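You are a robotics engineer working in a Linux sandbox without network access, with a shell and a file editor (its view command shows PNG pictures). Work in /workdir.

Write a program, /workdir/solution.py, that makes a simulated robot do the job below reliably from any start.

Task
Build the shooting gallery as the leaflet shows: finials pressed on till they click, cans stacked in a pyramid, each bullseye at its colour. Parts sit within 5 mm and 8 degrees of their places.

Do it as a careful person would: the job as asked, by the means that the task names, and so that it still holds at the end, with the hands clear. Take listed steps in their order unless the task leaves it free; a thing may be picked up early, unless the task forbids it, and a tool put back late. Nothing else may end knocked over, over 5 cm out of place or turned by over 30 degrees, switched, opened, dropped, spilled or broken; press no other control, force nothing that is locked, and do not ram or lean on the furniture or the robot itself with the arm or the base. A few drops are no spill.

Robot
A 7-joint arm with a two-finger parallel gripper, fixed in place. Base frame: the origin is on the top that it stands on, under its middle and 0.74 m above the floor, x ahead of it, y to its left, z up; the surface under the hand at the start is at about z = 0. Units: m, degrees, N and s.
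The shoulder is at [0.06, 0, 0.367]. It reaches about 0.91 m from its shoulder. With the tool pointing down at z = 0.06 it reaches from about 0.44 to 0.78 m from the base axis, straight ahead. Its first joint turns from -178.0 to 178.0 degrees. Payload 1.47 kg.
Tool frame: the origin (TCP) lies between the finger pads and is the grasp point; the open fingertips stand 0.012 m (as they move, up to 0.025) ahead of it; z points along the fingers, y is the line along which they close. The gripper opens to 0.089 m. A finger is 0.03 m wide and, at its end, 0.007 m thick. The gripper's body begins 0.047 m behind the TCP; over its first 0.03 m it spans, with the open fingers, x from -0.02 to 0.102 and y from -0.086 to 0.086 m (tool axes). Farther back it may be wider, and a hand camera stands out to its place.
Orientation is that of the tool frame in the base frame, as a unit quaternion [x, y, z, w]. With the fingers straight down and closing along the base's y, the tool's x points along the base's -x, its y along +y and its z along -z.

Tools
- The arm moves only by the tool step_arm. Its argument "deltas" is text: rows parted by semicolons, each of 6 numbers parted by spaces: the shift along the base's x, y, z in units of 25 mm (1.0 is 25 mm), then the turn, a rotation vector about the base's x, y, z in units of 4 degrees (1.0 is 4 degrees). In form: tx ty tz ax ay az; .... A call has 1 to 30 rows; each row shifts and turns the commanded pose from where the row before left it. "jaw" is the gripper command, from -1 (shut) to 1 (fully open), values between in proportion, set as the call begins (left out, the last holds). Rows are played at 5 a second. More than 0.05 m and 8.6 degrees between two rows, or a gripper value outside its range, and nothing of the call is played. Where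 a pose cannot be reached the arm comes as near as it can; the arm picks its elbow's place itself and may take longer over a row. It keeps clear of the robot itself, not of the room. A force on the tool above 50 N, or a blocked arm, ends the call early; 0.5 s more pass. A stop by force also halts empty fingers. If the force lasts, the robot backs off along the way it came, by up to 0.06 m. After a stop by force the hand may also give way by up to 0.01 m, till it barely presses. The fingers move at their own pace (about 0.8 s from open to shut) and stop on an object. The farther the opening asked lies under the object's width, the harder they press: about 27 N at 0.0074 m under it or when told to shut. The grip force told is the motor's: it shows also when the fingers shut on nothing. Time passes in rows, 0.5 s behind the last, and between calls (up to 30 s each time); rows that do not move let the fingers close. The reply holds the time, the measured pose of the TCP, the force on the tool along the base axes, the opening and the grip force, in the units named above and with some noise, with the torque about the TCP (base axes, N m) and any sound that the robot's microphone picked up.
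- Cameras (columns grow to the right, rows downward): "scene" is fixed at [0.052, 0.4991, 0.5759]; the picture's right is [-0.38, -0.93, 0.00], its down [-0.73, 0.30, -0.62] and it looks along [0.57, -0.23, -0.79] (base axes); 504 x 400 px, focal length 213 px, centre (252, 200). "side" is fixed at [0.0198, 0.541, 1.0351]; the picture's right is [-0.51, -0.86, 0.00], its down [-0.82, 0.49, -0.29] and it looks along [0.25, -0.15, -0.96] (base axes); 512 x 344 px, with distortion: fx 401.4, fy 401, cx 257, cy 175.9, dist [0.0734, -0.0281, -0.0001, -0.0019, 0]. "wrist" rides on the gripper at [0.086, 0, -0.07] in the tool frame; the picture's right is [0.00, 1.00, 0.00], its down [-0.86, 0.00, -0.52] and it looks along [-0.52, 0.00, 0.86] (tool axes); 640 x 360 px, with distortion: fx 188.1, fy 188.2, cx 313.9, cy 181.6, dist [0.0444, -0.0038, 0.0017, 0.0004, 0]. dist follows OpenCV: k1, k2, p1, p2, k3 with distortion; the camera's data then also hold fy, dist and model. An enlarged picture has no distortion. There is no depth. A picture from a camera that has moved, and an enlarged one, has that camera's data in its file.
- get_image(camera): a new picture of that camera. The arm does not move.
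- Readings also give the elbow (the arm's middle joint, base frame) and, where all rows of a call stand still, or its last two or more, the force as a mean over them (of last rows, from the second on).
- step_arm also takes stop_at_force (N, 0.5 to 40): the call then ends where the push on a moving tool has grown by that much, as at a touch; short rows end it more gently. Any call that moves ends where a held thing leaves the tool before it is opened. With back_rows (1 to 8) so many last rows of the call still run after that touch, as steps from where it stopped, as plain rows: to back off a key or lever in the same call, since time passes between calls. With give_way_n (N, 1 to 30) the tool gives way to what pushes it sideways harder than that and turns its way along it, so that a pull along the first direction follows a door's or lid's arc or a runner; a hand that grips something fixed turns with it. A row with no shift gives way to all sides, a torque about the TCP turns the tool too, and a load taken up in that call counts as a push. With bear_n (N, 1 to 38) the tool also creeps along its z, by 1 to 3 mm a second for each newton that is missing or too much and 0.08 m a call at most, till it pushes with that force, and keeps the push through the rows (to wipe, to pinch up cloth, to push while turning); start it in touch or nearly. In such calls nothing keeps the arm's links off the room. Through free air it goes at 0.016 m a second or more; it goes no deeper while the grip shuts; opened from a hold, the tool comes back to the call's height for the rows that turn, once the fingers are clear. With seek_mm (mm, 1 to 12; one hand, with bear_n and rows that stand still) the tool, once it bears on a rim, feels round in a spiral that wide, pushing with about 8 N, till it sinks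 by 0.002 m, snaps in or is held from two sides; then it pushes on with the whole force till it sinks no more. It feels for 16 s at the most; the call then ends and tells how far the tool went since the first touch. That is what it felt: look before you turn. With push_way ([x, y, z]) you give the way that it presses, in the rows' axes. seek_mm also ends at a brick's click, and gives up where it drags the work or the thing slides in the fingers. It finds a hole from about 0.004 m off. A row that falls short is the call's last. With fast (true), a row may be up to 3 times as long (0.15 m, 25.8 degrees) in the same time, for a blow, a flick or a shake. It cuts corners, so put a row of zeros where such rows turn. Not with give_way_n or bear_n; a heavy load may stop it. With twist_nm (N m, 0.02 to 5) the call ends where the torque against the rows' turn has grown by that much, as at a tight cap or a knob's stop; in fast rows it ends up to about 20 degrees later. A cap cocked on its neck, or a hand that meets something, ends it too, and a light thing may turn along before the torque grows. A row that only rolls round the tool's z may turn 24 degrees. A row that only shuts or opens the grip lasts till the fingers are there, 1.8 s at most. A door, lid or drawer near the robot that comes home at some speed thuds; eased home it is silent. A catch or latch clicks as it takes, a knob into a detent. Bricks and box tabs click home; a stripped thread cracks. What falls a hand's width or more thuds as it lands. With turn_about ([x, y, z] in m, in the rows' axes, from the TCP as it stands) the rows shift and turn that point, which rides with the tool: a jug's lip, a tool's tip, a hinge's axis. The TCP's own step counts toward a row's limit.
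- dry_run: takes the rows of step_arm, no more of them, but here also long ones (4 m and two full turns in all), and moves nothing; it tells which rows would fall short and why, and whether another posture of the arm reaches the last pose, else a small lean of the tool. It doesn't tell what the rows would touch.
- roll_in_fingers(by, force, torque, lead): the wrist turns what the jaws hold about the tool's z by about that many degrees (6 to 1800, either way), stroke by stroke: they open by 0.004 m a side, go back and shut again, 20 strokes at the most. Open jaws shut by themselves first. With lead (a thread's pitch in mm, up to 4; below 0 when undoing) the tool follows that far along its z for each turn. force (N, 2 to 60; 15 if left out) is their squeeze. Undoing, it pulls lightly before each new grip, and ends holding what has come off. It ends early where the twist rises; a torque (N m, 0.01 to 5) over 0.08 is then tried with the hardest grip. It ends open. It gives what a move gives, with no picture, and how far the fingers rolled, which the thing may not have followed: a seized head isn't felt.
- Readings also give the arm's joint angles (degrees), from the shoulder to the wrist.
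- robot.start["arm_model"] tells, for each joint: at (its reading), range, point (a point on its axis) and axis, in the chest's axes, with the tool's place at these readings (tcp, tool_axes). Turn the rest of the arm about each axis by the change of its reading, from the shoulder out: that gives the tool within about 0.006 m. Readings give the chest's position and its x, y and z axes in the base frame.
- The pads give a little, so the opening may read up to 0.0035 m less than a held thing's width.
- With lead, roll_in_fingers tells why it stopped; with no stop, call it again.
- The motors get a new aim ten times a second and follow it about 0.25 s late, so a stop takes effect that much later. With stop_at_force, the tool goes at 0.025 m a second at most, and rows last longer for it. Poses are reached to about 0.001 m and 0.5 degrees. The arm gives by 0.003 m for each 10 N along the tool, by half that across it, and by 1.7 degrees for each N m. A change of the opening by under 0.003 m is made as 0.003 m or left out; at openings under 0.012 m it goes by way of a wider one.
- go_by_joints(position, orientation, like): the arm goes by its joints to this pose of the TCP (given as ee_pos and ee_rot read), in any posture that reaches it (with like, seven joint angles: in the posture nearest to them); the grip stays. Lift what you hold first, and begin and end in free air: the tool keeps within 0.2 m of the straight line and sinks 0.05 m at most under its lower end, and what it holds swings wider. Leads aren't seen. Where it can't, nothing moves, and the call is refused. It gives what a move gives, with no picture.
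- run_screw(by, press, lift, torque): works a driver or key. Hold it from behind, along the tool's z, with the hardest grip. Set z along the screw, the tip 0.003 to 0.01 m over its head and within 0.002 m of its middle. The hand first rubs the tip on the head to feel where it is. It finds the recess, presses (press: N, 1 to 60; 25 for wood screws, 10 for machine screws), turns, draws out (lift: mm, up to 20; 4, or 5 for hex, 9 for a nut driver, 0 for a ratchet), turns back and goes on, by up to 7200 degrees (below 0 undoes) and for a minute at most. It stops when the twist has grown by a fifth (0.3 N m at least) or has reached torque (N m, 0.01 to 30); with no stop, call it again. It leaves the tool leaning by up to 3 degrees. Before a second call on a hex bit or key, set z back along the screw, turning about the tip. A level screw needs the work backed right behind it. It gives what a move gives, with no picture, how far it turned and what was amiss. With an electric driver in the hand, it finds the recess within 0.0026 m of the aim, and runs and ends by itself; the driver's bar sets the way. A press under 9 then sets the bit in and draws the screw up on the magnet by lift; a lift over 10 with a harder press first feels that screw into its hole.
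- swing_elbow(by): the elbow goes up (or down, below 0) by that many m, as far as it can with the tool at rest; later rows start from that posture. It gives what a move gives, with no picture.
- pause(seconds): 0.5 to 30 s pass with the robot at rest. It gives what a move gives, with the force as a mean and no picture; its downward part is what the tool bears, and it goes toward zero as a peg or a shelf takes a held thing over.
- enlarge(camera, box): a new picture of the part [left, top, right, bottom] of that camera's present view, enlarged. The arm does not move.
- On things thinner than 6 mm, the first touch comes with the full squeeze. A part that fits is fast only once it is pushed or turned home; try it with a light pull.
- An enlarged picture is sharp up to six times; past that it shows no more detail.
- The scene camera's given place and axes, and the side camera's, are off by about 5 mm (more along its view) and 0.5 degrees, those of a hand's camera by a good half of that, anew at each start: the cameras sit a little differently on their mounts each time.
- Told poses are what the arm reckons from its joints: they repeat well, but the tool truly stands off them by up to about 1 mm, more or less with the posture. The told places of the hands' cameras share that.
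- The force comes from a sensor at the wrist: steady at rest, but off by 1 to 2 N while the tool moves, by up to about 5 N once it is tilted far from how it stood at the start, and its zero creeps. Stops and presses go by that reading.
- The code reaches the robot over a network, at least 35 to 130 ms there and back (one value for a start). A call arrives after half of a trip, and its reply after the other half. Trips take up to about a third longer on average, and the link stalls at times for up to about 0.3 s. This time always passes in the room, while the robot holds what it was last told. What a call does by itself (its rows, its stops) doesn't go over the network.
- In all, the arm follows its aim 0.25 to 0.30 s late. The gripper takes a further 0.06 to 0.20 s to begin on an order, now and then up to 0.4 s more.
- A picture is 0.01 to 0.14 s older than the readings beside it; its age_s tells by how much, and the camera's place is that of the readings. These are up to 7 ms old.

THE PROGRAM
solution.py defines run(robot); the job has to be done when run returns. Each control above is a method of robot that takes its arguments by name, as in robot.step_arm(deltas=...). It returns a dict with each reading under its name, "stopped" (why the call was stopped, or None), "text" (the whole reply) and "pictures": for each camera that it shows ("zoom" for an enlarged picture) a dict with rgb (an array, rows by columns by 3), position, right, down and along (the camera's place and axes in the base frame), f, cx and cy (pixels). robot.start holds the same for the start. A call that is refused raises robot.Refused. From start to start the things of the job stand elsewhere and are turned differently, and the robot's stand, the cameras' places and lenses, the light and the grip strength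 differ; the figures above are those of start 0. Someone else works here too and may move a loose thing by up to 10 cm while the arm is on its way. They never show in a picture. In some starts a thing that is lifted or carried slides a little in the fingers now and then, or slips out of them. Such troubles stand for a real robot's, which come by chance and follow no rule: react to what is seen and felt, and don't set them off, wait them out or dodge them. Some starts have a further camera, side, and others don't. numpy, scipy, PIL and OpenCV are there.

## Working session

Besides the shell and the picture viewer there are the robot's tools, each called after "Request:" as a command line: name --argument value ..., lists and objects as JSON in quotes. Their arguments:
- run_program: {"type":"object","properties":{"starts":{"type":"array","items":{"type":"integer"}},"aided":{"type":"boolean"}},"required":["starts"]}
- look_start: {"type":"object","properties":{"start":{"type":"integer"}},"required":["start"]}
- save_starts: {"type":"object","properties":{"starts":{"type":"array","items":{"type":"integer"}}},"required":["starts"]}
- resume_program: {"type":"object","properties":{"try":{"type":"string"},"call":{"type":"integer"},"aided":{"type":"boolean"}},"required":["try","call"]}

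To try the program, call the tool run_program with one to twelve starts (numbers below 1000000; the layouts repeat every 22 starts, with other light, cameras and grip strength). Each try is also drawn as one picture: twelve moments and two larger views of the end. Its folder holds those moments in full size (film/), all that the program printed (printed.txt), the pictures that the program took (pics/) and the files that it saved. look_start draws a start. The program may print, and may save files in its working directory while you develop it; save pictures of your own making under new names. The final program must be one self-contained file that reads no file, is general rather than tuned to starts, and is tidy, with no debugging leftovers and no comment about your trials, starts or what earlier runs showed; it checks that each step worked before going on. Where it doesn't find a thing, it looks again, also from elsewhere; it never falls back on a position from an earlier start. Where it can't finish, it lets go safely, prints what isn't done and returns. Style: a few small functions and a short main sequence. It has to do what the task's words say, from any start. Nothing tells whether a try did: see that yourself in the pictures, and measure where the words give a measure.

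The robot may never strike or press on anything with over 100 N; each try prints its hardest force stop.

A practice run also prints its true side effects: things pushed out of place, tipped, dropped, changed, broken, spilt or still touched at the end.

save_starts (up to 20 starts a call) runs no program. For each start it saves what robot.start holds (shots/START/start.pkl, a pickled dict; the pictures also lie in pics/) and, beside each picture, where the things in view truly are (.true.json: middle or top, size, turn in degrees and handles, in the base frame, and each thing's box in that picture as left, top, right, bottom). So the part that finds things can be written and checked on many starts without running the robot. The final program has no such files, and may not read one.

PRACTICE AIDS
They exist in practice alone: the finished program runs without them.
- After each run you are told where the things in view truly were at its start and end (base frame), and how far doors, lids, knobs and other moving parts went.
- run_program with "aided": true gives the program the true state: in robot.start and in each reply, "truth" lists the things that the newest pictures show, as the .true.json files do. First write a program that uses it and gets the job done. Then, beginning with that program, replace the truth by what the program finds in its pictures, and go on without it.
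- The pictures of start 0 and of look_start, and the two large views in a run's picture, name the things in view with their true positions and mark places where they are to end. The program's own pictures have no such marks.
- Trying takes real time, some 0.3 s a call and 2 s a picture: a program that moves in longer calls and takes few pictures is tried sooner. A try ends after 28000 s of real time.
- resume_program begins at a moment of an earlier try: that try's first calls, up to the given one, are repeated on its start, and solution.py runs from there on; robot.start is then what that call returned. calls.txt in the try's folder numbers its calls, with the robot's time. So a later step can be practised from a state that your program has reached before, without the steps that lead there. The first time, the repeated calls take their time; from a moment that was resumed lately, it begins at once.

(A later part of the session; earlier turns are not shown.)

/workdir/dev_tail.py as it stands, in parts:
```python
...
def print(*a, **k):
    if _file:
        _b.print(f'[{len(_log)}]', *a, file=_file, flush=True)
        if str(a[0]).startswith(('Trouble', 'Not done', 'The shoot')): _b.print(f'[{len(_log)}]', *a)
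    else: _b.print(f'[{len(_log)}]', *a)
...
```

```bash
cd /workdir; cat src/h_bench.py src/d_arm.py
```

```text
# ---------------------------------------------------------------- what is where

HEADINGS = (90, -90, 45, 135, 0, 180, -45, -135)
ON_MAT = [(-270, -30), (-270, 150), (-90, 150), (-90, -30), (90, -30), (90, 150), (270, 150), (270, -30)]
OFF_MAT = [(330, 290), (-330, 290), (-450, 200), (-450, -30), (-420, -250), (-170, -250), (50, -250), (350, -250)]


class Bench:
    """The arm, the room and the parts, as far as they are known."""

    def __init__(self, arm, board_view):
        self.arm, self.gains, self.leaflet = arm, white_balance(board_view), LEAFLET
        self.parts, self.holders, self.slots, self.failed_picks = [], [], [], []
        self.fixed = ROOM + [solid.put(inv(arm.kit)) for solid in STAND]
        self.seats = building_order(1 if arm.shoulder[0] > 0 else -1, dot_colours(board_view, self.gains))

    def solids(self, without=None, but=GROUND):
        """All that is in the way, without one part and some of the room."""
        parts = [solid for part in self.parts if part is not without for solid in part.solids]
        return [solid for solid in self.fixed + self.leaflet + self.holders + parts if solid not in but]

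    def next_seat(self):
        return next((seat for seat in self.seats if not seat.part), None)

    def loose(self, kind, colour):
        seated = [seat.part for seat in self.seats]
        return [part for part in self.parts if (part.kind, part.colour) == (kind, colour) and part not in seated]

    def untried(self, picks):
        return [pick for pick in picks if all(np.abs(difference(pick, other)).max() > 4 for other in self.failed_picks)]

    def strays(self):
        """The finials that have rolled to the edge of the arm's reach."""
        return [part for part in self.loose(FINIAL, "white") if self.arm.spare(at(*part.pose[:3, 3])) < -60]

    def route(self, end, load):
        """Legs that lead up, across and down, no higher than is needed to pass everything."""
        arm, routes = self.arm, []
        start, solids = arm.hand, self.solids(load[0] if load else None, but=())
        points, radii = hand_cloud(round(arm.opening))
        if load:
            cloud = load[0].kind.cloud(load[1])
            points, radii = np.r_[points, cloud], np.r_[radii, np.zeros(len(cloud))]

        def gap(poses, drift=0):
            return min(min(clearance(apply(pose, points), solids, radii), arm.forearm_gap(pose, solids, drift))
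                       for pose in poses)

        for aside, rise in product(((0, 0), (0, 55), (-20, 0), (20, 0), (0, 20), (0, -20)), range(0, 260, 15)):
            height, out = max(start[2, 3], end[2, 3]) + rise, at(*aside) @ start
            tops = [at(z=height - pose[2, 3]) @ pose for pose in (out, end)]
            if max(map(tilt, tops)) > 25 and norm(difference(start, end)) > 40:
                tops[1:1] = map(levelled, tops)
            stops = [start, out, *map(arm.within_reach, tops), end]
            legs = [arm.between(a, b, 15) for a, b in zip(stops, stops[1:])]
            legs[2:-1] = [[arm.within_reach(pose) for leg in legs[2:-1] for pose in leg]]
            across = gap(legs[2], 80)
            worst = min(across, gap(legs[0] + legs[1] + legs[3])) if across > -3 else across
            routes.append((min(across / 10, worst, 1) - (norm(aside) + rise) / 5000, worst, legs))
            if across >= 10 and worst >= 1:
                break
        _, worst, legs = max(routes, key=lambda route: route[0])
        print('travel', '%d/%d' % aside if any(aside) else 0, rise, round(_, 2), round(worst, 1), end[:3, 3])  # dev
        if worst < -3:
            raise NoRoom("there is no free way for the hand")
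        return [[*leg[::-2][::-1], leg[-1]] for leg in legs]

    def go(self, end, load):
        out, up, across, down = self.route(end, load)
        poses = out + up
        for stage in np.array_split(across, len(across) // 14 + 1):
            must(self.arm.follow([*poses, *stage]))
            self.arm.raise_elbow()
            poses = []
        must(self.arm.follow(down))

    def travel(self, end, opening=None, load=None):
        """Brings the hand to a pose, either with this opening or with a load: a part and its pose in the hand.

        A wrist that has flipped over is first turned back, high up in free air.
        """
        arm = self.arm
        if opening and opening < arm.opening - 2:
            arm.open_to(opening)
        if abs(arm.reading["joint angles"][4]) > 100:
            self.go(at(*arm.shoulder[:2], 330) @ turn(z=arm.outward(np.eye(4))) @ at(380), load)
            arm.untwist()
        self.go(end, load)
        if opening and opening > arm.opening + 2:
            arm.open_to(opening)

    def look(self, points, without=None):
        """One close picture of the points, or two if they stretch far."""
        arm = self.arm
        whole = View(arm.lens, arm.hand @ arm.mount)
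        points = points[whole.sees(points)]
        if len(points) < 2:
            return []
        rows = whole.project(points)[:, 1]
        groups = [rows <= rows.mean(), rows > rows.mean()] if np.ptp(rows) > 170 else [rows > 0]
        views = [arm.look(points[group]) for group in groups]
        for view in views:
            view.blockers += self.solids(without)
        return views

    def look_down(self, x, y, points):
        """A close and a wide picture from above a place, or none if the hand cannot get there."""
        try:
            self.travel(viewpoint(self.arm, x, y, 330, HEADINGS, -20), WIDEST)
        except NoRoom:
            return []
        return [self.arm.look(points), self.arm.look()]

    def inspect(self, survey, kind, colour, poses):
        """Looks at a doubtful place from three sides, and also tries the part propped up on something."""
        cloud, views = np.concatenate([kind.cloud(pose) for pose in poses]), []
        (x, y, _), frame = cloud.mean(0), corners(*zip(cloud.min(0) - 12, cloud.max(0) + 12))
        for right, back in ((-75, -45), (75, -45), (0, 80)):
            views += self.look_down(x + right, min(y + back, 190), frame)[:1]
        for view in views:
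            view.blockers += self.solids()
        fits = survey.rank(kind, colour, poses, views)
        if fits[0][0] < 0.85:
            propped = [at(z=4) @ pose for _, pose in fits[:8]]
            propped += [] if kind in LONG else kind.tumbled((propped[0] @ kind.solids[0].pose)[:3, 3])
            fits = survey.rank(kind, colour, propped, views, True, fits)
        if fits[0][0] < 0.85 and kind is BULLSEYE:
            disc = fits[0][1] @ DISC.pose
            spun = [kind.righted(disc @ turn(z=angle) @ inv(DISC.pose)) for angle in range(0, 360, 15)]
            fits = survey.rank(kind, colour, spun, views, True, fits)
        print('inspect', kind.name, colour, round(x), round(y), ' '.join('%d:%.2f' % (kind.rests.index(kind.rest(p)), q) for q, p in fits[:5])); _shot(views, kind.rest(fits[0][1]).shapes, fits[0][1])  # dev
        return fits

    def room_for(self, kind, pose):
        """Whether such a part could have this pose, given what is known to be there."""
        others, cloud = self.solids(but=GROUND + self.holders), kind.cloud(at(z=2) @ pose)
        return np.mean(np.min([solid.distance(cloud) for solid in others], axis=0) < 1) < 0.25

    def accept(self, kind, colour, fits, least):
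        """Adds the part to the known ones if its best fit is good enough."""
        merit, pose = fits[0]
        if merit < least or not self.room_for(kind, pose):
            return False
        rivals = [pose]
        for worth, other in fits:
            known = (same for rival in rivals for same in kind.alike(rival))
            if worth > 0.65 * merit and all(norm(difference(other, same)) > 25 for same in known):
                rivals.append(other)
        self.parts.append(Part(kind, colour, pose, rivals[1:5]))
        print('find', kind.name, colour, '%.2f' % merit, 'rest', kind.rests.index(kind.rest(pose)), difference(np.eye(4), kind.stance(pose)).round(), ' '.join('%d:%.2f' % (kind.rests.index(kind.rest(p)), q) for q, p in fits[1:4]), 'rivals', len(rivals) - 1)  # dev
        return True

    def missing(self, kind, colour):
        """How many more parts of this sort are needed than are known."""
        free = sum((seat.kind, seat.colour, seat.part) == (kind, colour, None) for seat in self.seats)
        return free - len(self.loose(kind, colour))

    def find(self, survey, kind, colour, earlier, inspections):
        """Looks for as many parts of this sort as are still needed. Returns whether all were found."""
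        doubtful, inspected, seat = [], [], self.next_seat()
        wary = (seat.kind, seat.colour) == (kind, colour) and seat.rounds > 1
        survey.block([TUB] + [solid for solid in self.solids(but=ROOM) if solid.bounds[1][2] > 70])
        survey.discount([part for part in self.parts if part.colour == colour and part.kind is not kind])
        guesses = chain(survey.guesses(kind, colour, partial(self.room_for, kind), self.missing(kind, colour) + 7),
                        ((0.5, [thing.pose]) for thing in [*earlier, seat]
                         if (thing.kind, thing.colour) == (kind, colour) and self.room_for(kind, thing.pose)))
        for score, poses in guesses:
            fits = survey.rank(kind, colour, poses, survey.views)
            print('      ', ' '.join('%d:%.2f' % (kind.rests.index(kind.rest(p)), q) for q, p in fits[:8])) if VERBOSE else 0  # dev
            if not self.accept(kind, colour, fits, 0.8 if wary or tilt(fits[0][1]) > 1 else 0.58):
                doubtful.append((score + fits[0][0], [pose for _, pose in fits[:3]] + poses))
            if not self.missing(kind, colour):
                return True
        if inspections and kind not in (FINIAL, CAN):
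            poses = survey.slanting(kind, colour, self.solids(but=[TABLE, MAT]))
            if fits := survey.rank(kind, colour, poses, survey.views, True):
                doubtful.append((np.inf, [pose for _, pose in fits[:4]]))
        for _, poses in sorted(doubtful, key=lambda place: -place[0])[:inspections]:
            if self.missing(kind, colour) and self.room_for(kind, poses[0]):
                inspected.append(self.inspect(survey, kind, colour, poses))
                self.accept(kind, colour, inspected[-1], 0.72)
        for fits in sorted(inspected, key=lambda fits: -fits[0][0]):
            if self.missing(kind, colour):
                self.accept(kind, colour, fits, 0.38 if wary else 0.5)
        return not self.missing(kind, colour)

    def take_stock(self):
        """Forgets where the loose parts were and finds them anew, the large ones first.

        If one is missing, the rest of the table is searched, too, and doubtful places are inspected.
        """
        earlier, views, seated = self.parts, [], [seat.part for seat in self.seats if seat.part]
        sorts = sorted({(seat.kind, seat.colour) for seat in self.seats if not seat.part},
                       key=lambda sort: (-norm(sort[0].solids[0].half), sort[1]))
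        farther = [place for place in OFF_MAT if norm(place - self.arm.shoulder[:2]) > 270]
        for places, inspections in ((ON_MAT, 0), (farther, 5)):
            for x, y in places:
                views += self.look_down(x, y, corners(span(190, x), span(115, y), [0]))
            _pk.dump(([(v.picture, v.camera, v.hand) for v in views], self.arm.kit, self.arm.mount), open('survey.pkl', 'wb')); _pk.dump(([(v.picture, v.camera, v.hand) for v in views], self.arm.kit, self.arm.mount, [(self.seats.index(s), s.part.pose) for s in self.seats if s.part]), open('s%04d.pkl' % len(_log), 'wb')) if inspections else 0  # dev
            shift, quality = fit(views[1::2], [LEAFLET_OUTLINE], np.eye(4), [25, 6, 0, 0, 0, 1.5], at(0, 198))
            print('leaflet', difference(at(0, 198), shift @ at(0, 198)), quality)  # dev
            if quality > 0.6 or not earlier:
                self.leaflet = [solid.put(shift) for solid in LEAFLET]
            survey, self.parts = Survey(views, self.gains), list(seated)
            if all([self.find(survey, kind, colour, earlier, inspections) for kind, colour in sorts]):
                break
        if not self.holders:
            standing = [part for part in self.parts if tilt(part.pose) < 1]
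            self.holders = [solid.put(part.pose) for part in standing for solid in part.kind.holder]
            self.slots = [slot(part) for part in standing if part.kind is BULLSEYE]


# ---------------------------------------------------------------- the arm

TOOL = at(z=25) @ turn(x=180)
MOUNT = at(86, 0, 95) @ turn(y=31.08) @ turn(z=-90) @ turn(x=180)
WIDEST, STILL = 88.8, "0 0 0 0 0 0"
SHOULDER, UPPER_ARM, FOREARM, NEAREST, FARTHEST = np.array([60.0, 0.0, 367.0]), 298, 351, 155, 647
MAST = cylinder(40, (100, 1100), -105, 170)
STAND = [box(span(140), (-132, 215), (68, 100)), cylinder(85, (0, 68)), cylinder(80, (100, 480), 60), MAST]


def finger_rise(opening):
    """The fingertips move on an arc: how far they stand back at this opening."""
    return (opening / 2 - 10) ** 2 / 91


def finger_solids(opening):
    half, rise = opening / 2, finger_rise(opening)
    pieces = [(PAD, 0, 7.5, 0, 39), (9, 7.5, 13.5, 8, 39), (14, 4, 17, 39, 72)]
    return [box(span(x), (side * (half + inner), side * (half + outer)), (rise + low, rise + high))
            for side in (-1, 1) for x, inner, outer, low, high in pieces]


@lru_cache
def hand_cloud(opening):
    """Points on the hand, with the radius of the ball that each stands for."""
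    half, rise = opening / 2, finger_rise(opening)
    elbow = [np.interp(opening, [6, 25, 40, 89], values) for values in ([56, 65, 70, 87], [64, 68, 72, 92])]
    joints = np.array([(half + 15, rise + 42), (half + 26, rise + 55), elbow, (52, elbow[1] + 30)])
    link = np.concatenate([np.linspace(a, b, 6) for a, b in zip(joints, joints[1:])])
    fine = [solid.skin(6) for solid in finger_solids(opening)]
    fine += [np.c_[np.full(len(link), x), side * link[:, 0], link[:, 1]] for x in (-7, 7) for side in (-1, 1)]
    fine.append(box(span(14), span(14), span(14)).put(at(92, 0, 107) @ turn(y=36)).skin(7))
    coarse = [box((-20, 27), span(52), (72, 105)), box((-33, 37), span(52), (105, 165)),
              box((-58, -30), span(18), (105, 147)), box((35, 90), span(6), (120, 150))]
    fine, coarse = np.concatenate(fine), np.concatenate([solid.skin(13) for solid in coarse])
    wrist = np.linspace([0, 0, 190], [0, 0, 340], 6)
    return np.r_[fine, coarse, wrist], np.repeat([0, 2, 55], [len(fine), len(coarse), len(wrist)])


class Arm:
    """The robot, moved and read in the kit frame."""

    def __init__(self, robot):
        self.robot, self.reading, self.kit = robot, robot.start, np.eye(4)
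        self.lens = robot.start["pictures"]["wrist"]
        self.mount, self.heard = MOUNT, ""

    @property
    def hand(self):
        tool = at(*1000 * np.asarray(self.reading["ee_pos"]))
        tool[:3, :3] = Rotation.from_quat(self.reading["ee_rot"]).as_matrix()
        return inv(self.kit) @ tool @ inv(TOOL)

    @property
    def opening(self):
        return 1000 * self.reading["opening"]

    @property
    def shoulder(self):
        return (SHOULDER - self.kit[:3, 3]) @ self.kit[:3, :3]

    def joints(self, hand):
        """The middle of the wrist, which lies beside the hand's axis, and that of the elbow, when it is on top."""
        x, y, _ = coordinates(hand, self.shoulder)
        wrist = apply(hand, [76 * x / np.hypot(x, y), 76 * y / np.hypot(x, y), 272])
        x, y, z = wrist - self.shoulder
        length, level = norm([x, y, z]), np.hypot(x, y)
        cosine = (UPPER_ARM ** 2 + length ** 2 - FOREARM ** 2) / (2 * UPPER_ARM * length)
        rise = np.arctan2(z, level) + np.arccos(np.clip(cosine, -1, 1))
        upper_arm = np.array([x / level * np.cos(rise), y / level * np.cos(rise), np.sin(rise)])
        return wrist, self.shoulder + UPPER_ARM * upper_arm

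    def spare(self, hand):
        """How far the arm is from being stretched, from being folded, and from having its elbow at the mast."""
        wrist, elbow = self.joints(hand)
        length = norm(wrist - self.shoulder)
        return min(FARTHEST - length, length - NEAREST, MAST.distance(apply(self.kit, elbow)) - 108)

    def bend(self, hand):
        """How far the hand is bent down from the forearm's line. Near 0, the wrist may flip over."""
        wrist, elbow = self.joints(hand)
        over = np.cross(turn(z=self.outward(hand) + 90)[:3, 0], elbow - wrist)
        return np.degrees(np.arcsin(hand[:3, 2] @ over / norm(over)))

    def forearm_gap(self, hand, solids, drift=0):
        """The room round the forearm, if the elbow may drift sideways by so many degrees.

        The forearm bulges to one side at the wrist. It comes low only if the hand leans.
        """
        if tilt(hand) < 22:
            return 30
        wrist, elbow = self.joints(hand)
        bulge = 0.9 * np.cross(hand[:3, 2], wrist - hand[:3, 3])
        axis = (wrist - self.shoulder) / norm(wrist - self.shoulder)
        middles = [apply(motion([*wrist, *axis * angle]), (elbow - wrist) / 2) for angle in {-drift, 0, drift}]
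        points = np.concatenate([[wrist], *(np.linspace(wrist + bulge, middle, 7) for middle in middles)])
        return clearance(points, [solid for solid in solids if solid.bounds[1][2] < 300], 52)

    def within_reach(self, hand, margin=0):
        """The pose, shifted toward or away from the shoulder if it is too far or too near."""
        way = turn(z=self.outward(hand))[:3, 0]
        poses = (at(*shift * way) @ hand for shift in sorted(range(-400, 400, 4), key=abs))
        return next((pose for pose in poses if self.spare(pose) >= margin), hand)

    def outward(self, hand):
        return heading(apply(hand, [0, 0, 272]) - self.shoulder)

    def swing(self, hand):
        """How far the camera is turned away from pointing outward. The last joint ends at 175 degrees."""
        return wrap(self.outward(hand) - heading(hand[:, 0]))

    def between(self, start, end, spacing):
        """Poses along the straight line, turning the way that the last joint allows."""
        yaws = [heading(start[:, 0]), heading(end[:, 0])]
        yaw = wrap(self.outward(end) - self.outward(start)) - self.swing(end) + self.swing(start)
        leans = [turn(z=-angle) @ at(*-pose[:3, 3]) @ pose for angle, pose in zip(yaws, (start, end))]
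        lean, shift = difference(*leans), end[:3, 3] - start[:3, 3]
        count = int(np.ceil(max(norm(shift) / spacing, (abs(yaw) + norm(lean)) / min(spacing / 3, 8), 1)))
        return [at(*start[:3, 3] + share * shift) @ turn(z=yaws[0] + share * yaw) @ motion(share * lean) @ leans[0]
                for share in np.arange(1, count + 1) / count]

    def rows(self, poses):
        tools, rows = [self.kit @ pose @ TOOL for pose in [self.hand, *poses]], []
        for step in map(difference, tools, tools[1:]):
            count = int(max(norm(step[:3]) / 45, norm(step[3:]) / 8)) + 1
            rows += [" ".join(f"{value:.4f}" for value in step / count / np.repeat([25, 4], 3))] * count
        return rows

    def play(self, rows, **options):
        """Returns why the robot stopped early, if it did."""
        for first in range(0, len(rows), 30):
            try:
                self.reading = self.robot.step_arm(deltas=";".join(rows[first:first + 30]), **options)
            except self.robot.Refused as refusal:
                return f"refused a move: {refusal}"
            self.heard += self.reading.get("heard") or ""
            if self.reading["stopped"]:
                return self.reading["stopped"]

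    def follow(self, poses, **options):
        return self.play(self.rows([*poses, poses[-1]]), **options)

    def move(self, hand, spacing=30, **options):
        return self.follow(self.between(self.hand, hand, spacing), **options)

    def settle(self, hand, point):
        """Corrects the pose in small steps until this point of the hand frame is where it should be."""
        for _ in range(3):
            if norm(apply(self.hand, point) - apply(hand, point)) > 0.45:
                self.follow([hand])

    def take_posture(self, hand, joints):
        """Goes by the joints to a pose close by, with joint angles like these."""
        tool = self.kit @ hand @ TOOL
        with suppress(self.robot.Refused):
            self.reading = self.robot.go_by_joints(position=(tool[:3, 3] / 1000).tolist(),
                                                   orientation=Rotation.from_matrix(tool[:3, :3]).as_quat().tolist(),
                                                   like=list(map(float, joints)))

    def untwist(self):
        """Turns the camera outward, with the elbow on top and the wrist in mid-range. This takes free air."""
        hand = at(*self.hand[:3, 3]) @ turn(z=self.outward(self.hand))
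        self.take_posture(hand, [heading(self.kit @ hand[:, 0]), -10, 0, 125, 0, 60, 0])
        print('untwisted', np.round(self.reading["joint angles"]), self.reading['t'])  # dev

    def raise_elbow(self):
        """The elbow drifts sideways as the arm moves. Brings it back on top, in small steps, with the hand at rest."""
        for _ in range(12):
            joints = np.array(self.reading["joint angles"])
            step = np.clip(joints[2], -25, 25)
            if abs(step) < 12:
                return
            joints[[0, 2]] += step, -step
            self.take_posture(self.hand, joints)
            print('elbow', joints.round(), np.round(self.reading["joint angles"]), self.reading['t'])  # dev
            if abs(self.reading["joint angles"][2]) > abs(joints[2] + step) - 2:
                return

    def reaches(self, hand):
        """Asks the robot whether it can go straight to this pose."""
        return "would fall short" not in self.robot.dry_run(deltas=";".join(self.rows([hand])))

    def open_to(self, opening):
        self.play([STILL] * 3, jaw=float(np.clip(2 * opening / WIDEST - 1, -1, 1)))

    def holds(self, width):
        return self.reading["finger_force"] > 8 and min(width - 4, 0.6 * width) < self.opening < width + 3

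    def wrist_view(self, picture):
        hand = self.hand
        hand[:3, :3] = (inv(self.kit) @ told_camera(picture) @ inv(MOUNT))[:3, :3]
        palm = box((-20, 27), span(self.opening / 2 + 45), (70, 165))
        blockers = [solid.put(hand) for solid in (*finger_solids(self.opening + 1), palm)]
        return View(picture, hand @ self.mount, hand, blockers)

    def look(self, points=None):
        """A picture from the hand's camera, enlarged round the points if any are given."""
        size = np.array(self.lens["rgb"].shape[1::-1])
        if points is not None:
            pixels = View(self.lens, self.hand @ self.mount).project(points).clip(0, size)
            half = size * np.clip(((np.ptp(pixels, axis=0) + 16) / size).max(), 1 / 6, 1) / 2
            middle = np.clip((pixels.min(0) + pixels.max(0)) / 2, half, size - half)
        if points is None or half[0] > 0.4 * size[0]:
            return self.wrist_view(self.robot.get_image(camera="wrist")["pictures"]["wrist"])
        frame = [int(value) for value in np.r_[middle - half, middle + half]]
        return self.wrist_view(self.robot.enlarge(camera="wrist", box=frame)["pictures"]["zoom"])
```

```bash
cd /workdir; cat > t50.py <<'E'
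import cv2,sys,numpy as np,glob
# t50.py cols scale run n,n,...   raw pics montage
cols,sc,run=int(sys.argv[1]),float(sys.argv[2]),sys.argv[3]; ims=[]
for n in sys.argv[4].split(','):
    f=glob.glob('runs/%s/pics/%03d_*.png'%(run,int(n)))
    if not f: continue
    im=cv2.imread(f[0]); im=cv2.resize(im,(int(640*sc),int(360*sc)),interpolation=cv2.INTER_AREA); cv2.putText(im,n,(5,16),0,0.5,(255,0,255),1); ims.append(im)
while len(ims)%cols: ims.append(ims[0]*0)
cv2.imwrite('v/a.png',np.vstack([np.hstack(ims[i:i+cols]) for i in range(0,len(ims),cols)]))
E
ls runs/036_start141/pics | awk -F_ '{n=$1+0; if(n>=200&&n<=420) print $0}' | grep png | tr '\n' ' '; python3 t50.py 2 1.2 036_start141 205,344,221,222,333,334
```

```text
205_zoom.png 210_zoom.png 212_zoom.png 221_zoom.png 222_zoom.png 228_zoom.png 229_zoom.png 236_zoom.png 237_zoom.png 243_zoom.png 244_zoom.png 250_zoom.png 251_zoom.png 256_zoom.png 257_zoom.png 279_zoom.png 280_wrist.png 286_zoom.png 287_wrist.png 292_zoom.png 293_wrist.png 298_zoom.png 299_wrist.png 302_zoom.png 303_wrist.png 307_zoom.png 308_wrist.png 311_zoom.png 312_wrist.png 315_zoom.png 316_wrist.png 321_zoom.png 322_zoom.png 333_zoom.png 334_zoom.png 344_zoom.png 350_zoom.png 351_zoom.png 364_zoom.png 365_zoom.png 372_zoom.png 373_zoom.png 379_zoom.png 380_zoom.png 387_zoom.png 388_zoom.png 395_zoom.png 396_zoom.png 402_zoom.png 403_zoom.png 
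```

View /workdir/v/a.png

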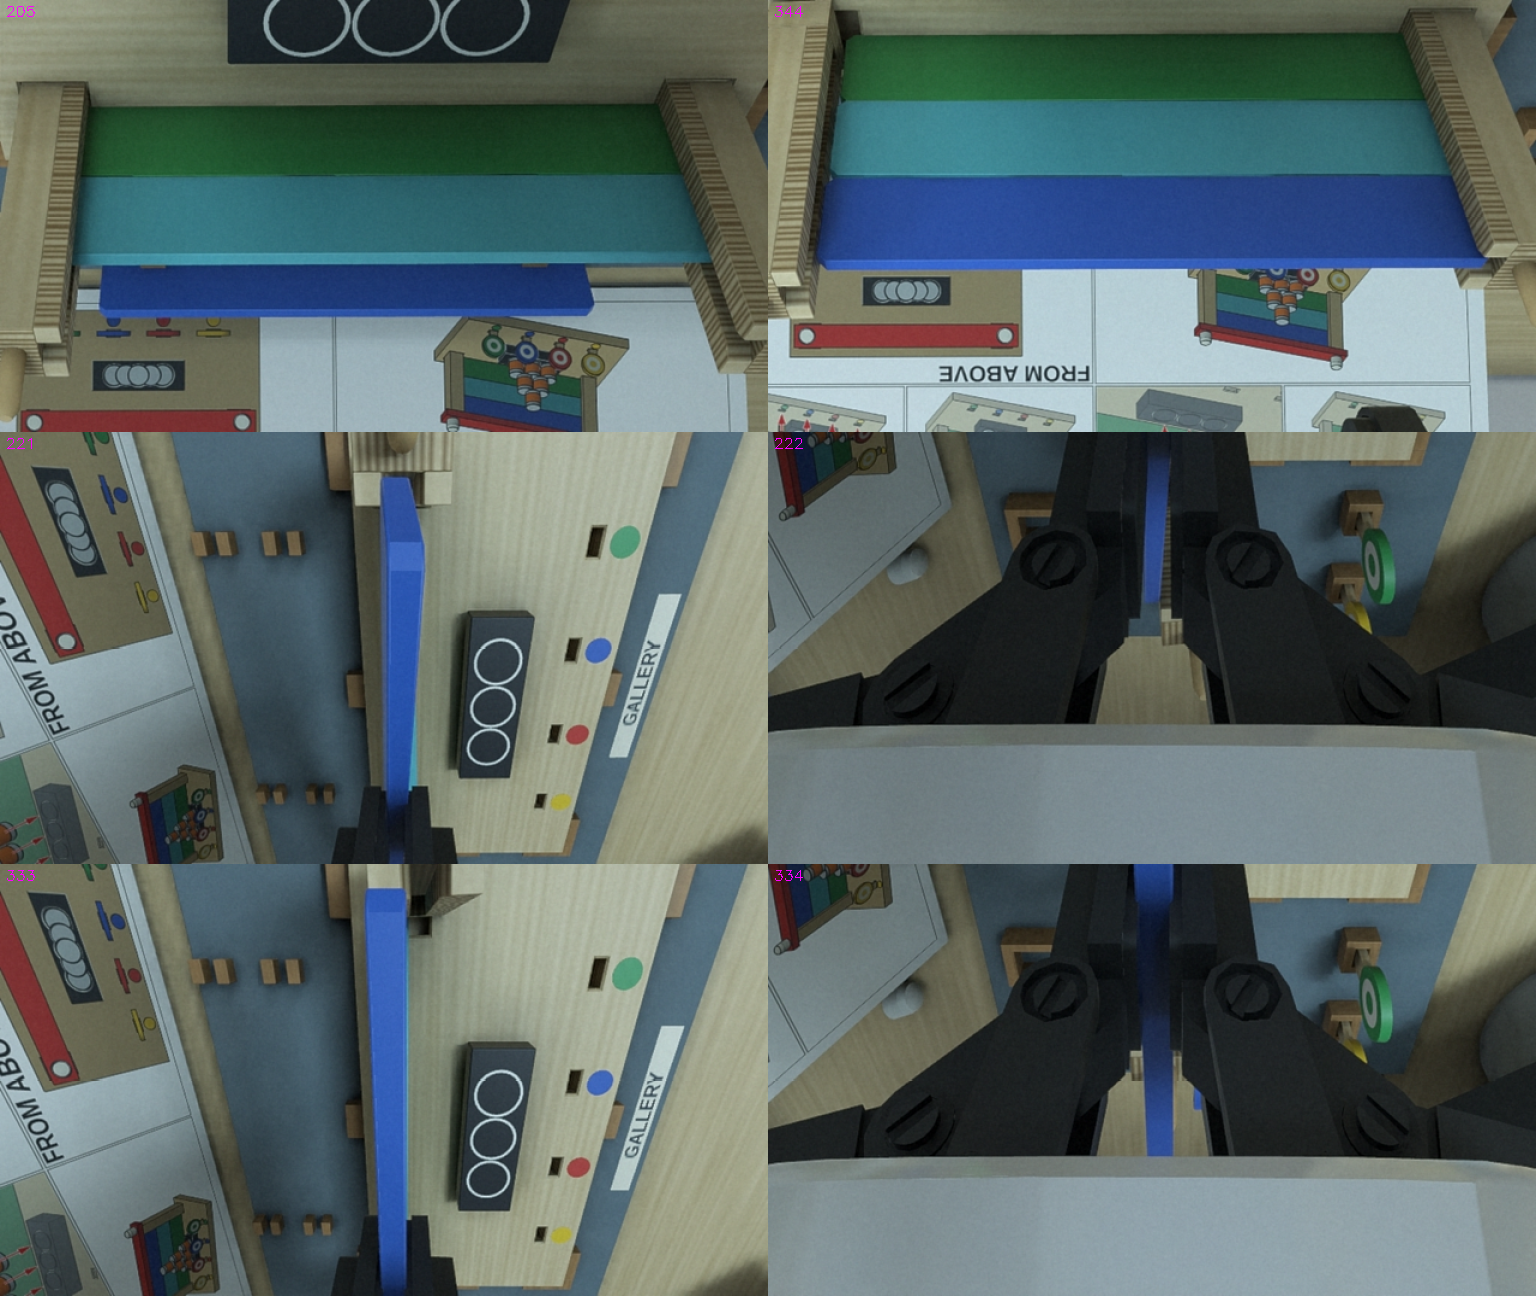

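```bash
cd /workdir; cat > t51.py <<'E'
import glob,re,numpy as np,collections
rows=collections.defaultdict(list)
for f in sorted(glob.glob('runs/*/log.txt')):
    run=f.split('/')[1]
    if int(run[:3])<14: continue
    kind=None; first=False
    for l in open(f):
        l=l.replace('np.float64','')
        m=re.match(r'\[(\d+)\] plan (\w+) (\w+) rest (\d).*grip \[(.*?)\]',l)
        if m: kind=m.group(2); rest=m.group(4); grip=m.group(5)
        if '] lifted' in l: first=True
        m=re.match(r'\[(\d+)\] in hand \[(.*?)\] \[(.*?)\]',l)
        if m and first:
            first=False
            d=np.array(m.group(2).split(),float); q=np.array(m.group(3).replace('(','').replace(')','').split(','),float)
            rows[kind].append((run,int(m.group(1)),d,q,rest,grip))
for k,r in rows.items():
    q=np.array([x[3].max() for x in r if x[4]=='0'])
    print(k,len(r),'quality pct',np.percentile(q,[0,1,3,10,50]).round(2))
    for run,n,d,qq,rest,grip in r:
        if rest=='0' and k in('slat','beam','post') and (qq.max()<0.68 or np.abs(d[3:]).max()>2.5 or np.abs(d[:3]).max()>3.5): print('   ',run,n,d,qq,re.sub(' +',' ',grip))
E
python3 t51.py
```

```text
post 282 quality pct [0.68 0.7  0.72 0.74 0.83]
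    017_start13 130 [  0.13  -0.95 -10.88   0.08  -0.06   0.09] [0.6  0.92 0.93]  0. 0. 90. -0. -0. -90.
    019_start10 73 [ 2.600e-01 -3.000e-02 -1.037e+01 -1.000e-02  2.800e-01  5.000e-02] [0.66 0.87 0.86]  0. 0. 89.8 0. 0. 180. 
    023_start14 77 [  0.72  -0.23 -14.55   0.17  -0.36   0.  ] [0.55 0.9  0.9 ]  0. 0. 90. -0. -0. -90.
    024_start18 134 [-0.3   0.64 12.08 -0.17  0.31  0.12] [0.6  0.91 0.9 ]  0. 0. 90. -0. -0. -90.
    025_start2 235 [-14.23   0.26   0.02   0.11   8.07  -0.07] [0.46 0.71 0.72]  0. 0. 89.8 0. 0. 180. 
    029_start103 104 [  0.79   0.96 -10.3    0.54  -0.15   0.03] [0.52 0.86 0.86]  0. 0. 89.8 0. 0. 180. 
    036_start143 303 [ 1.27 -0.03 -3.97 -0.08 -0.52  0.03] [0.82 0.85 0.86]  0. 0. 89.8 0. 0. 180. 
slat 384 quality pct [0.59 0.74 0.79 0.83 0.89]
    018_start10 137 [ 8.200e-01 -1.000e-02 -1.231e+01  0.000e+00 -7.700e-01  1.000e-02] [0.79 0.85 0.84] -20.1 0. 8.2 15.7 -0. 179.3
    018_start13 211 [ 0.04  0.02 -5.74 -0.   -0.06  0.01] [0.86 0.91 0.89] -20. 0. 5.5 0. 0. 180. 
    021_start30 183 [ 0.1  -0.26 -0.67  0.06  0.04  0.17] [0.52 0.57 0.59] -20. 0. 5.5 0. 0. 180. 
    022_start40 165 [-4.900e-01  4.000e-02 -1.052e+01 -1.000e-02 -8.800e-01  4.000e-02] [0.75 0.89 0.88] -20.1 0. 8.2 15.7 -0. 179.3
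    024_start6 414 [-0.04 -0.07  6.79  0.01  0.18 -0.  ] [0.9  0.92 0.91] -20. 0. 5.5 0. 0. 180. 
    024_start6 519 [-0.15 -0.02  7.63  0.01  0.18  0.04] [0.91 0.92 0.93] -20. 0. 5.5 0. 0. 180. 
    025_start7 183 [ -9.28   0.14 -22.38  -0.3   20.41   1.17] [0.61 0.62 0.88] -20.1 0. 9.5 23.5 -0. 178.5
    027_start79 218 [ 5.600e-01  7.000e-02 -1.569e+01 -3.000e-02  6.200e-01 -1.000e-02] [0.77 0.88 0.86] -20. 0. 5.5 0. 0. 180. 
    029_start110 456 [ 0.02 -0.04  7.53 -0.    0.18  0.01] [0.93 0.92 0.89] -30. 0. 5.5 0. 0. 180. 
    031_start120 467 [-1.05  0.01  4.28  0.01  3.43  0.07] [0.72 0.85 0.87] -20.1 0. 8.2 15.7 -0. 179.3
    031_start122 449 [ 0.02 -0.05  5.84  0.01 -0.09 -0.01] [0.93 0.96 0.97] 20. 0. 5.5 0. 0. 0. 
    033_start134 191 [-0.57 -0.83 -9.4  -0.54 15.76 -0.34] [0.39 0.47 0.76] -20. 0. 5.5 0. 0. 180. 
    036_start141 192 [ 0.02 -0.87 -0.36  0.19  0.03 -0.55] [0.55 0.48 0.64] 20. 0. 5.5 0. 0. 0. 
beam 115 quality pct [0.61 0.81 0.83 0.86 0.93]
    022_start39 218 [-0.02 -0.01 -1.12 -0.03 -0.    0.02] [0.56 0.54 0.61]  90. -0. 6.3 -23.5 0. 178.5
    026_start77 229 [ 0.15  0.03 -3.77 -0.01 -0.04  0.  ] [0.92 0.91 0.91] -35. 0. 2.3 0. 0. 180. 
    028_start99 361 [-0.11  0.19 -3.72 -0.01 -0.14  0.01] [0.92 0.93 0.92] -35. 0. 2.3 0. 0. 180. 
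    029_start103 220 [-0.05  0.03 -3.77 -0.02  0.11 -0.05] [0.88 0.88 0.88] -35. 0. 2.3 0. 0. 180. 
    029_start105 216 [-0.05  0.12 -3.6  -0.01 -0.05  0.04] [0.86 0.88 0.88] -35. 0. 2.3 0. 0. 180. 
    030_start111 227 [-1.45  0.05 -4.68 -0.03  0.17 -0.08] [0.82 0.94 0.94] -35. 0. 2.3 0. 0. 180. 
    030_start114 255 [ 0.08  0.22 -3.86 -0.02  0.1   0.04] [0.88 0.86 0.85] -35. 0. 2.3 0. 0. 180. 
    036_start141 433 [-1.78  0.08 -5.73  0.03  3.93  0.06] [0.55 0.97 0.97] -70. 0. 5. 0. -10. 0.
    036_start141 868 [-1.66 -0.   -7.45  0.    4.17 -0.02] [0.64 0.96 0.96] -79.9 0. 8.9 0. -25. 0. 
    036_start141 979 [ 2.5  -0.04  2.92 -0.   -7.74 -0.01] [0.28 0.85 0.85] 35. 0. 2.3 0. 0. 0. 
finial 263 quality pct [0.6  0.65 0.68 0.76 0.82]
can 484 quality pct [0.77 0.79 0.8  0.83 0.96]
bullseye 360 quality pct [0.52 0.57 0.61 0.68 0.8 ]
```

```bash
cd /workdir; cat src/i_plan.py
```

```text
# ---------------------------------------------------------------- choosing a grip

HOVER, SLACK, LONGEST_DROP = 35, 12, 10


@dataclass(eq=False)
class Plan:
    """A way to carry a part to a seat.

    pick:  the hand's pose as it closes
    grip:  its pose on the part from then on
    drop:  how far above the seat the part is let go
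    slack: how much wider than the part the jaws are before the pick
    gape:  how much wider they open at the seat
    """
    cost: float
    part: Part
    pick: np.ndarray
    grip: np.ndarray
    seat: Seat
    drop: float
    slack: float = SLACK
    gape: float = 4

    @property
    def width(self):
        return self.part.kind.width(self.grip)


def release_opening(width, gape=4):
    return max(width + gape, 13)


def way_out(hand):
    """The direction in which the hand leaves a part: upward, or along the fingers if these lie level."""
    return hand[:3, 2] if tilt(hand) > 70 else np.array([0, 0, 1])


def reach_cost(arm, hand):
    """How awkward a pose of the hand is for the arm."""
    spare, swing = min(arm.spare(at(z=rise) @ hand) for rise in (0, 60)), abs(arm.swing(hand))
    if spare < 0 or swing > 158:
        return np.inf
    straight = np.clip((20 - arm.bend(hand)) / 7, 0, 4) if tilt(hand) > 20 else 0
    return 2 * np.exp(-spare / 12) + (swing / 135) ** 6 + swing / 900 + (tilt(hand) / 65) ** 4 + straight


def room_cost(arm, hand, width, opening, solids, limit):
    """How tight it is for the hand to come down to a pose, and whether its camera's sight is blocked."""
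    clouds = hand_cloud(round(width)), hand_cloud(round(opening))
    if min(clearance(apply(hand, points), GROUND, radii) for points, radii in clouds) < 0.8:
        return np.inf
    way = way_out(hand)
    line = np.linspace(apply(hand, MOUNT[:3, 3]) + HOVER * way, hand[:3, 3] + 20 * way, 25)
    (points, radii), gap, blind = clouds[1], arm.forearm_gap(hand, solids), 2.5 * (clearance(line, solids) < 6)
    for rise in (0, 12, 25, 45, 70, 110):
        if gap >= 1 and blind + 6 * np.exp(-gap / 2) < limit:
            gap = min(gap, clearance(apply(hand, points) + rise * way, solids, radii))
    return blind + 6 * np.exp(-gap / 2) if gap >= 1 else np.inf


def best_hand(bench, part, hands, width, opening, limit):
    """The cost and the number of the best of these hand poses, if it costs less than the limit."""
    solids, best = bench.solids(part), (limit, None)
    for cost, number in sorted((reach_cost(bench.arm, hand), n) for n, hand in enumerate(hands)):
        if cost < best[0]:
            cost += room_cost(bench.arm, hands[number], width, opening, solids, best[0] - cost)
            best = (cost, number) if cost < best[0] else best
    return best


@lru_cache
def grip_options(kind, rest):
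    """The grips on a part: cost, slack, the pose as it is made, and the pose once the part lies square in the jaws.

    Askew jaws stay higher, to keep off the ground, but on a wide, flat part they go deeper, to catch both its edges.
    """
    options = []
    for (tips, cost), roll, slack in product(rest.grips, rest.rolls, (SLACK, SLACK / 2)):
        width = kind.width(inv(rest.pose) @ tips)
        hand = tips @ at(z=-finger_rise(width))
        lever = -width / 2 if width > 30 else (width + slack) / 2
        askew = moved(hand, [0, 0, abs(np.radians(roll)) * lever, roll, 0, 0])
        options.append((cost + (abs(roll) + SLACK - slack) / 2.5, slack, inv(rest.pose) @ askew, inv(rest.pose) @ hand))
    return sorted(options, key=lambda option: option[0])


def releases(kind, grip, seats, longest_drop):
    """The seats with the hand poses at which the part can be let go there, raised if the fingers need it."""
    hands = seats[0].pose @ np.array(kind.turns) @ grip
    found, floor = [], ground(seats[0].pose[:3, 3])
    for number in np.flatnonzero((np.abs(hands[:, 2, 1]) < 0.02) & (hands[:, 2, 2] > 0.42)):
        fingers = apply(hands[number], hand_cloud(round(kind.width(grip)))[0])
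        drop = max(0, floor + 1.5 - fingers[:, 2].min()) if longest_drop else 0
        found += [(seat, drop, seat.pose @ kind.turns[number] @ grip) for seat in seats if drop <= longest_drop]
    return found


def choose_grip(bench, part, pose, seats, longest_drop=0):
    """The best plan that takes the part from this pose to one of the seats, or None."""
    kind, plan, limit, starts = part.kind, None, 14, part.kind.alike(pose)
    for cost, slack, askew, grip in grip_options(kind, kind.rest(pose)):
        if cost >= limit or not seats:
            break
        picks = [start @ askew for start in starts]
        ends = releases(kind, grip, seats, longest_drop) if any(bench.arm.spare(pick) >= 0 for pick in picks) else []
        if not ends:
            continue
        width, cost, picks = kind.width(grip), cost + min(drop for _, drop, _ in ends) / 5, bench.untried(picks)
        first, pick = best_hand(bench, part, picks, width, width + slack, limit - cost)
        if pick is None:
            continue
        hands = [at(z=drop) @ hand for _, drop, hand in ends]
        second, end = best_hand(bench, part, hands, width, release_opening(width), limit - cost - first)
        if end is not None:
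            (seat, drop, hand), limit = ends[end], cost + first + second
            plan = Plan(limit, part, picks[pick], inv(seat.pose) @ hand, seat, drop, slack)
    return plan


def spaced(points, gap):
    """The points without those that lie near an earlier one."""
    chosen = []
    for point in points:
        if all(norm(point - other) > gap for other in chosen):
            chosen.append(point)
    return chosen


def stopovers(bench, part, rest):
    """Free places, on the mat or in front of it, at which the part could rest this way for a moment."""
    spots = corners(range(-300, 301, 20), [-175, *range(-90, 141, 20)], [0])
    spots[:, 2], solids = ground(spots), bench.solids(part, but=[TABLE, MAT])
    room = np.min([solid.distance(spots + [0, 0, 8]) for solid in solids], axis=0)
    costs = [norm(spot - part.pose[:3, 3]) / 500 - min(gap, 45) / 20
             + abs(norm((spot - bench.arm.shoulder)[:2]) - 480) / 300 for spot, gap in zip(spots, room)]
    poses = [at(*spot) @ turn(z=yaw) @ rest.pose
             for spot in spaced(spots[np.argsort(costs)], 70)[:6] for yaw in range(0, 360, 45)[:len(rest.yaws)]]
    return [Seat(part.kind, part.colour, pose) for pose, cloud in zip(poses, map(part.kind.cloud, poses))
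            if clearance(cloud, solids) > 8 and np.ptp(ground(cloud)) == 0]


def tipping_plan(bench, part, pose):
    """A plan that sets the part down at a stopover, as much nearer to upright as it can, or None."""
    rests = part.kind.rests[:part.kind.rests.index(part.kind.rest(pose))]
    plans = (choose_grip(bench, part, pose, stopovers(bench, part, rest), LONGEST_DROP) for rest in rests)
    return next(filter(None, plans), None)


def next_move(bench, part, pose, seat):
    """A plan that takes the part to its seat, or else tips it up at a stopover, or None.

    A slat that lies flat is laid across the posts, where its faces can be reached. A bullseye is stood in a holder.
    """
    if plan := choose_grip(bench, part, pose, [seat]):
        return plan
    if part.kind is BULLSEYE:
        return choose_grip(bench, part, pose, [free for free in bench.slots if bench.room_for(BULLSEYE, free.pose)])
    if part.kind is SLAT:
        return choose_grip(bench, part, pose, [Seat(SLAT, part.colour, ACROSS_POSTS)])
    return tipping_plan(bench, part, pose)


def detour(bench, part, seat, dearest=np.inf):
    """A plan that moves the part, as it lies, to a stopover from which it is easy to go on, or None."""
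    spots, limit = stopovers(bench, part, part.kind.rest(part.pose)), 7
    while limit < dearest and (plan := choose_grip(bench, part, part.pose, spots)) and plan.cost < dearest:
        onward, limit = next_move(bench, part, plan.seat.pose, seat), limit + 0.25
        if onward and onward.cost < limit:
            return plan
        spots.remove(plan.seat)


def fetch_plan(bench, part):
    """A plan that brings a stray part in, and tips it up if that is no harder."""
    seat = next(seat for seat in bench.seats if seat.kind is part.kind and not seat.part)
    plans = list(filter(None, [tipping_plan(bench, part, part.pose), detour(bench, part, seat)]))
    if not plans:
        raise NoRoom("there is no way to grip it")
    return min(plans, key=lambda plan: max(plan.cost, 9))


def make_plan(bench, seat):
    """A plan for the nearest part that suits the seat, or for the one that bars the way to a stray finial.

    If need be, the part is first moved to where it is handier.
    """
    near = [*bench.strays(), seat][0].pose[:3, 3]
    parts = sorted(bench.loose(seat.kind, seat.colour), key=lambda part: norm(part.pose[:3, 3] - near))
    if not parts:
        raise Trouble("none was found")
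    for part in parts:
        if plan := next_move(bench, part, part.pose, seat):
            return part.kind in (FINIAL, CAN) and detour(bench, part, seat, plan.cost - 2) or plan
    for part in parts:
        if plan := detour(bench, part, seat):
            return plan
    raise NoRoom("there is no way to grip it")


def pinch_options(cloud):
    """Yields the costs, hand poses and widths of grips across a long part, however it is rolled."""
    for yaw, shift, lean, roll in product(ANY_WAY, range(-105, 106, 15), (-25, 0, 25), range(-30, 31, 10)):
        frame = axis_frame(cloud) @ turn(z=yaw) @ at(shift) @ turn(x=roll) @ turn(y=lean)
        x, y, z = coordinates(frame, cloud)
        y, z = y[np.abs(x) < 8], z[np.abs(x) < 8]
        for bite in (10, 5, 2.5) if x.min() < -12 and x.max() > 12 else ():
            low = min(z[y < y.min() + 0.7].max(), z[y > y.max() - 0.7].max()) - bite - finger_rise(np.ptp(y))
            cost = abs(shift) / 60 + abs(lean) / 40 + abs(roll) / 20 + 8 / bite
            yield cost, frame @ at(0, y.min() + np.ptp(y) / 2, low), np.ptp(y)


def pinch_plan(bench, part):
    """A plan that takes a long part just as it lies, and lets it topple flat at a stopover."""
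    kind, cloud, limit, picks = part.kind, part.kind.cloud(part.pose), 14, []
    for cost, hand, width in sorted(pinch_options(cloud), key=lambda option: option[0]) if kind in LONG else ():
        if cost < limit:
            room, number = best_hand(bench, part, bench.untried([hand]), width, width + SLACK, limit - cost)
            limit, picks = (limit, picks) if number is None else (cost + room, [hand])
    poses = [kind.stance(spot.pose) @ at(z=38) @ turn(x=roll) @ inv(axis_frame(cloud)) @ part.pose
             for spot in stopovers(bench, part, kind.rests[-1]) for roll in (-30, 30)]
    for pick in picks:
        grip = inv(part.pose) @ pick
        _, number = best_hand(bench, part, [pose @ grip for pose in poses], kind.width(grip), kind.width(grip) + 40, 14)
        if number is not None:
            return Plan(limit, part, pick, grip, Seat(kind, part.colour, poses[number]), 0, gape=40)
    raise NoRoom("there is no way to grip it")


def drag_shifts(bench, part):
    """Straight ways on which a part could slide, those that end with the most room round it first."""
    cloud, costs = part.kind.cloud(part.pose), {}
    frame = levelled(axis_frame(cloud))
    walls = [solid for solid in bench.solids(part, but=()) if solid.bounds[1][2] > cloud[:, 2].min() + 3]
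    for yaw in range(0, 360, 15):
        for run in range(15, 240, 15):
            end = frame @ turn(z=yaw) @ at(run)
            shift = end[:3, 3] - frame[:3, 3]
            gaps = np.min([solid.distance(cloud[::3] + shift) for solid in walls], axis=0)
            if gaps.min() < -2.5 or ground(end[:3, 3]) < ground(frame[:3, 3]) or abs(end[1, 3]) > 300:
                break
            costs[tuple(shift)] = run / 25 - gaps.clip(0, 45).mean() - min(bench.arm.spare(end), 40) / 5
    return spaced(np.array(sorted(costs, key=costs.get)), 25)


def drag_plan(bench, part):
    """The hand's first and last pose as its shut fingertips drag a part to where it can be gripped."""
    kind, cloud, rest, hands = part.kind, part.kind.cloud(part.pose), part.kind.rest(part.pose), []
    along = coordinates(levelled(axis_frame(cloud)), cloud)[0]
    for strip in filter(len, (cloud[np.abs(along - offset) < 5] for offset in range(-90, 91, 45))):
        top = at(*strip[strip[:, 2] > strip[:, 2].max() - 5].mean(0))
        hands += [top @ turn(z=yaw) @ turn(y=lean) @ at(-PAD * np.sign(lean))
                  for yaw in range(0, 360, 30) for lean in (0, -15, 15, -35, 35, -55, 55)]
    solids, spots, ways = bench.solids(part), stopovers(bench, part, rest), []

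    def cost(hand):
        return reach_cost(bench.arm, hand) + room_cost(bench.arm, hand, 0, 0, solids, 14) + tilt(hand) / 20

    hands = list(takewhile(lambda hand: cost(hand) < 14, sorted(hands, key=cost)))[:30]
    for shift in drag_shifts(bench, part)[:12]:
        steps = [at(*step) for step in np.linspace(0 * shift, shift, 7)[1:]]
        hand = next((hand for hand in hands if all(cost(step @ hand) < 14 for step in steps)), None)
        if hand is not None:
            ways.append((hand, at(*shift) @ hand))
            end = at(*shift) @ levelled(kind.stance(part.pose))
            end[2, 3] = ground(end[:3, 3])
            if choose_grip(bench, part, end @ rest.pose, spots):
                return ways[-1]
    if not ways:
        raise NoRoom("there is no way to drag it clear")
    return ways[0]
```

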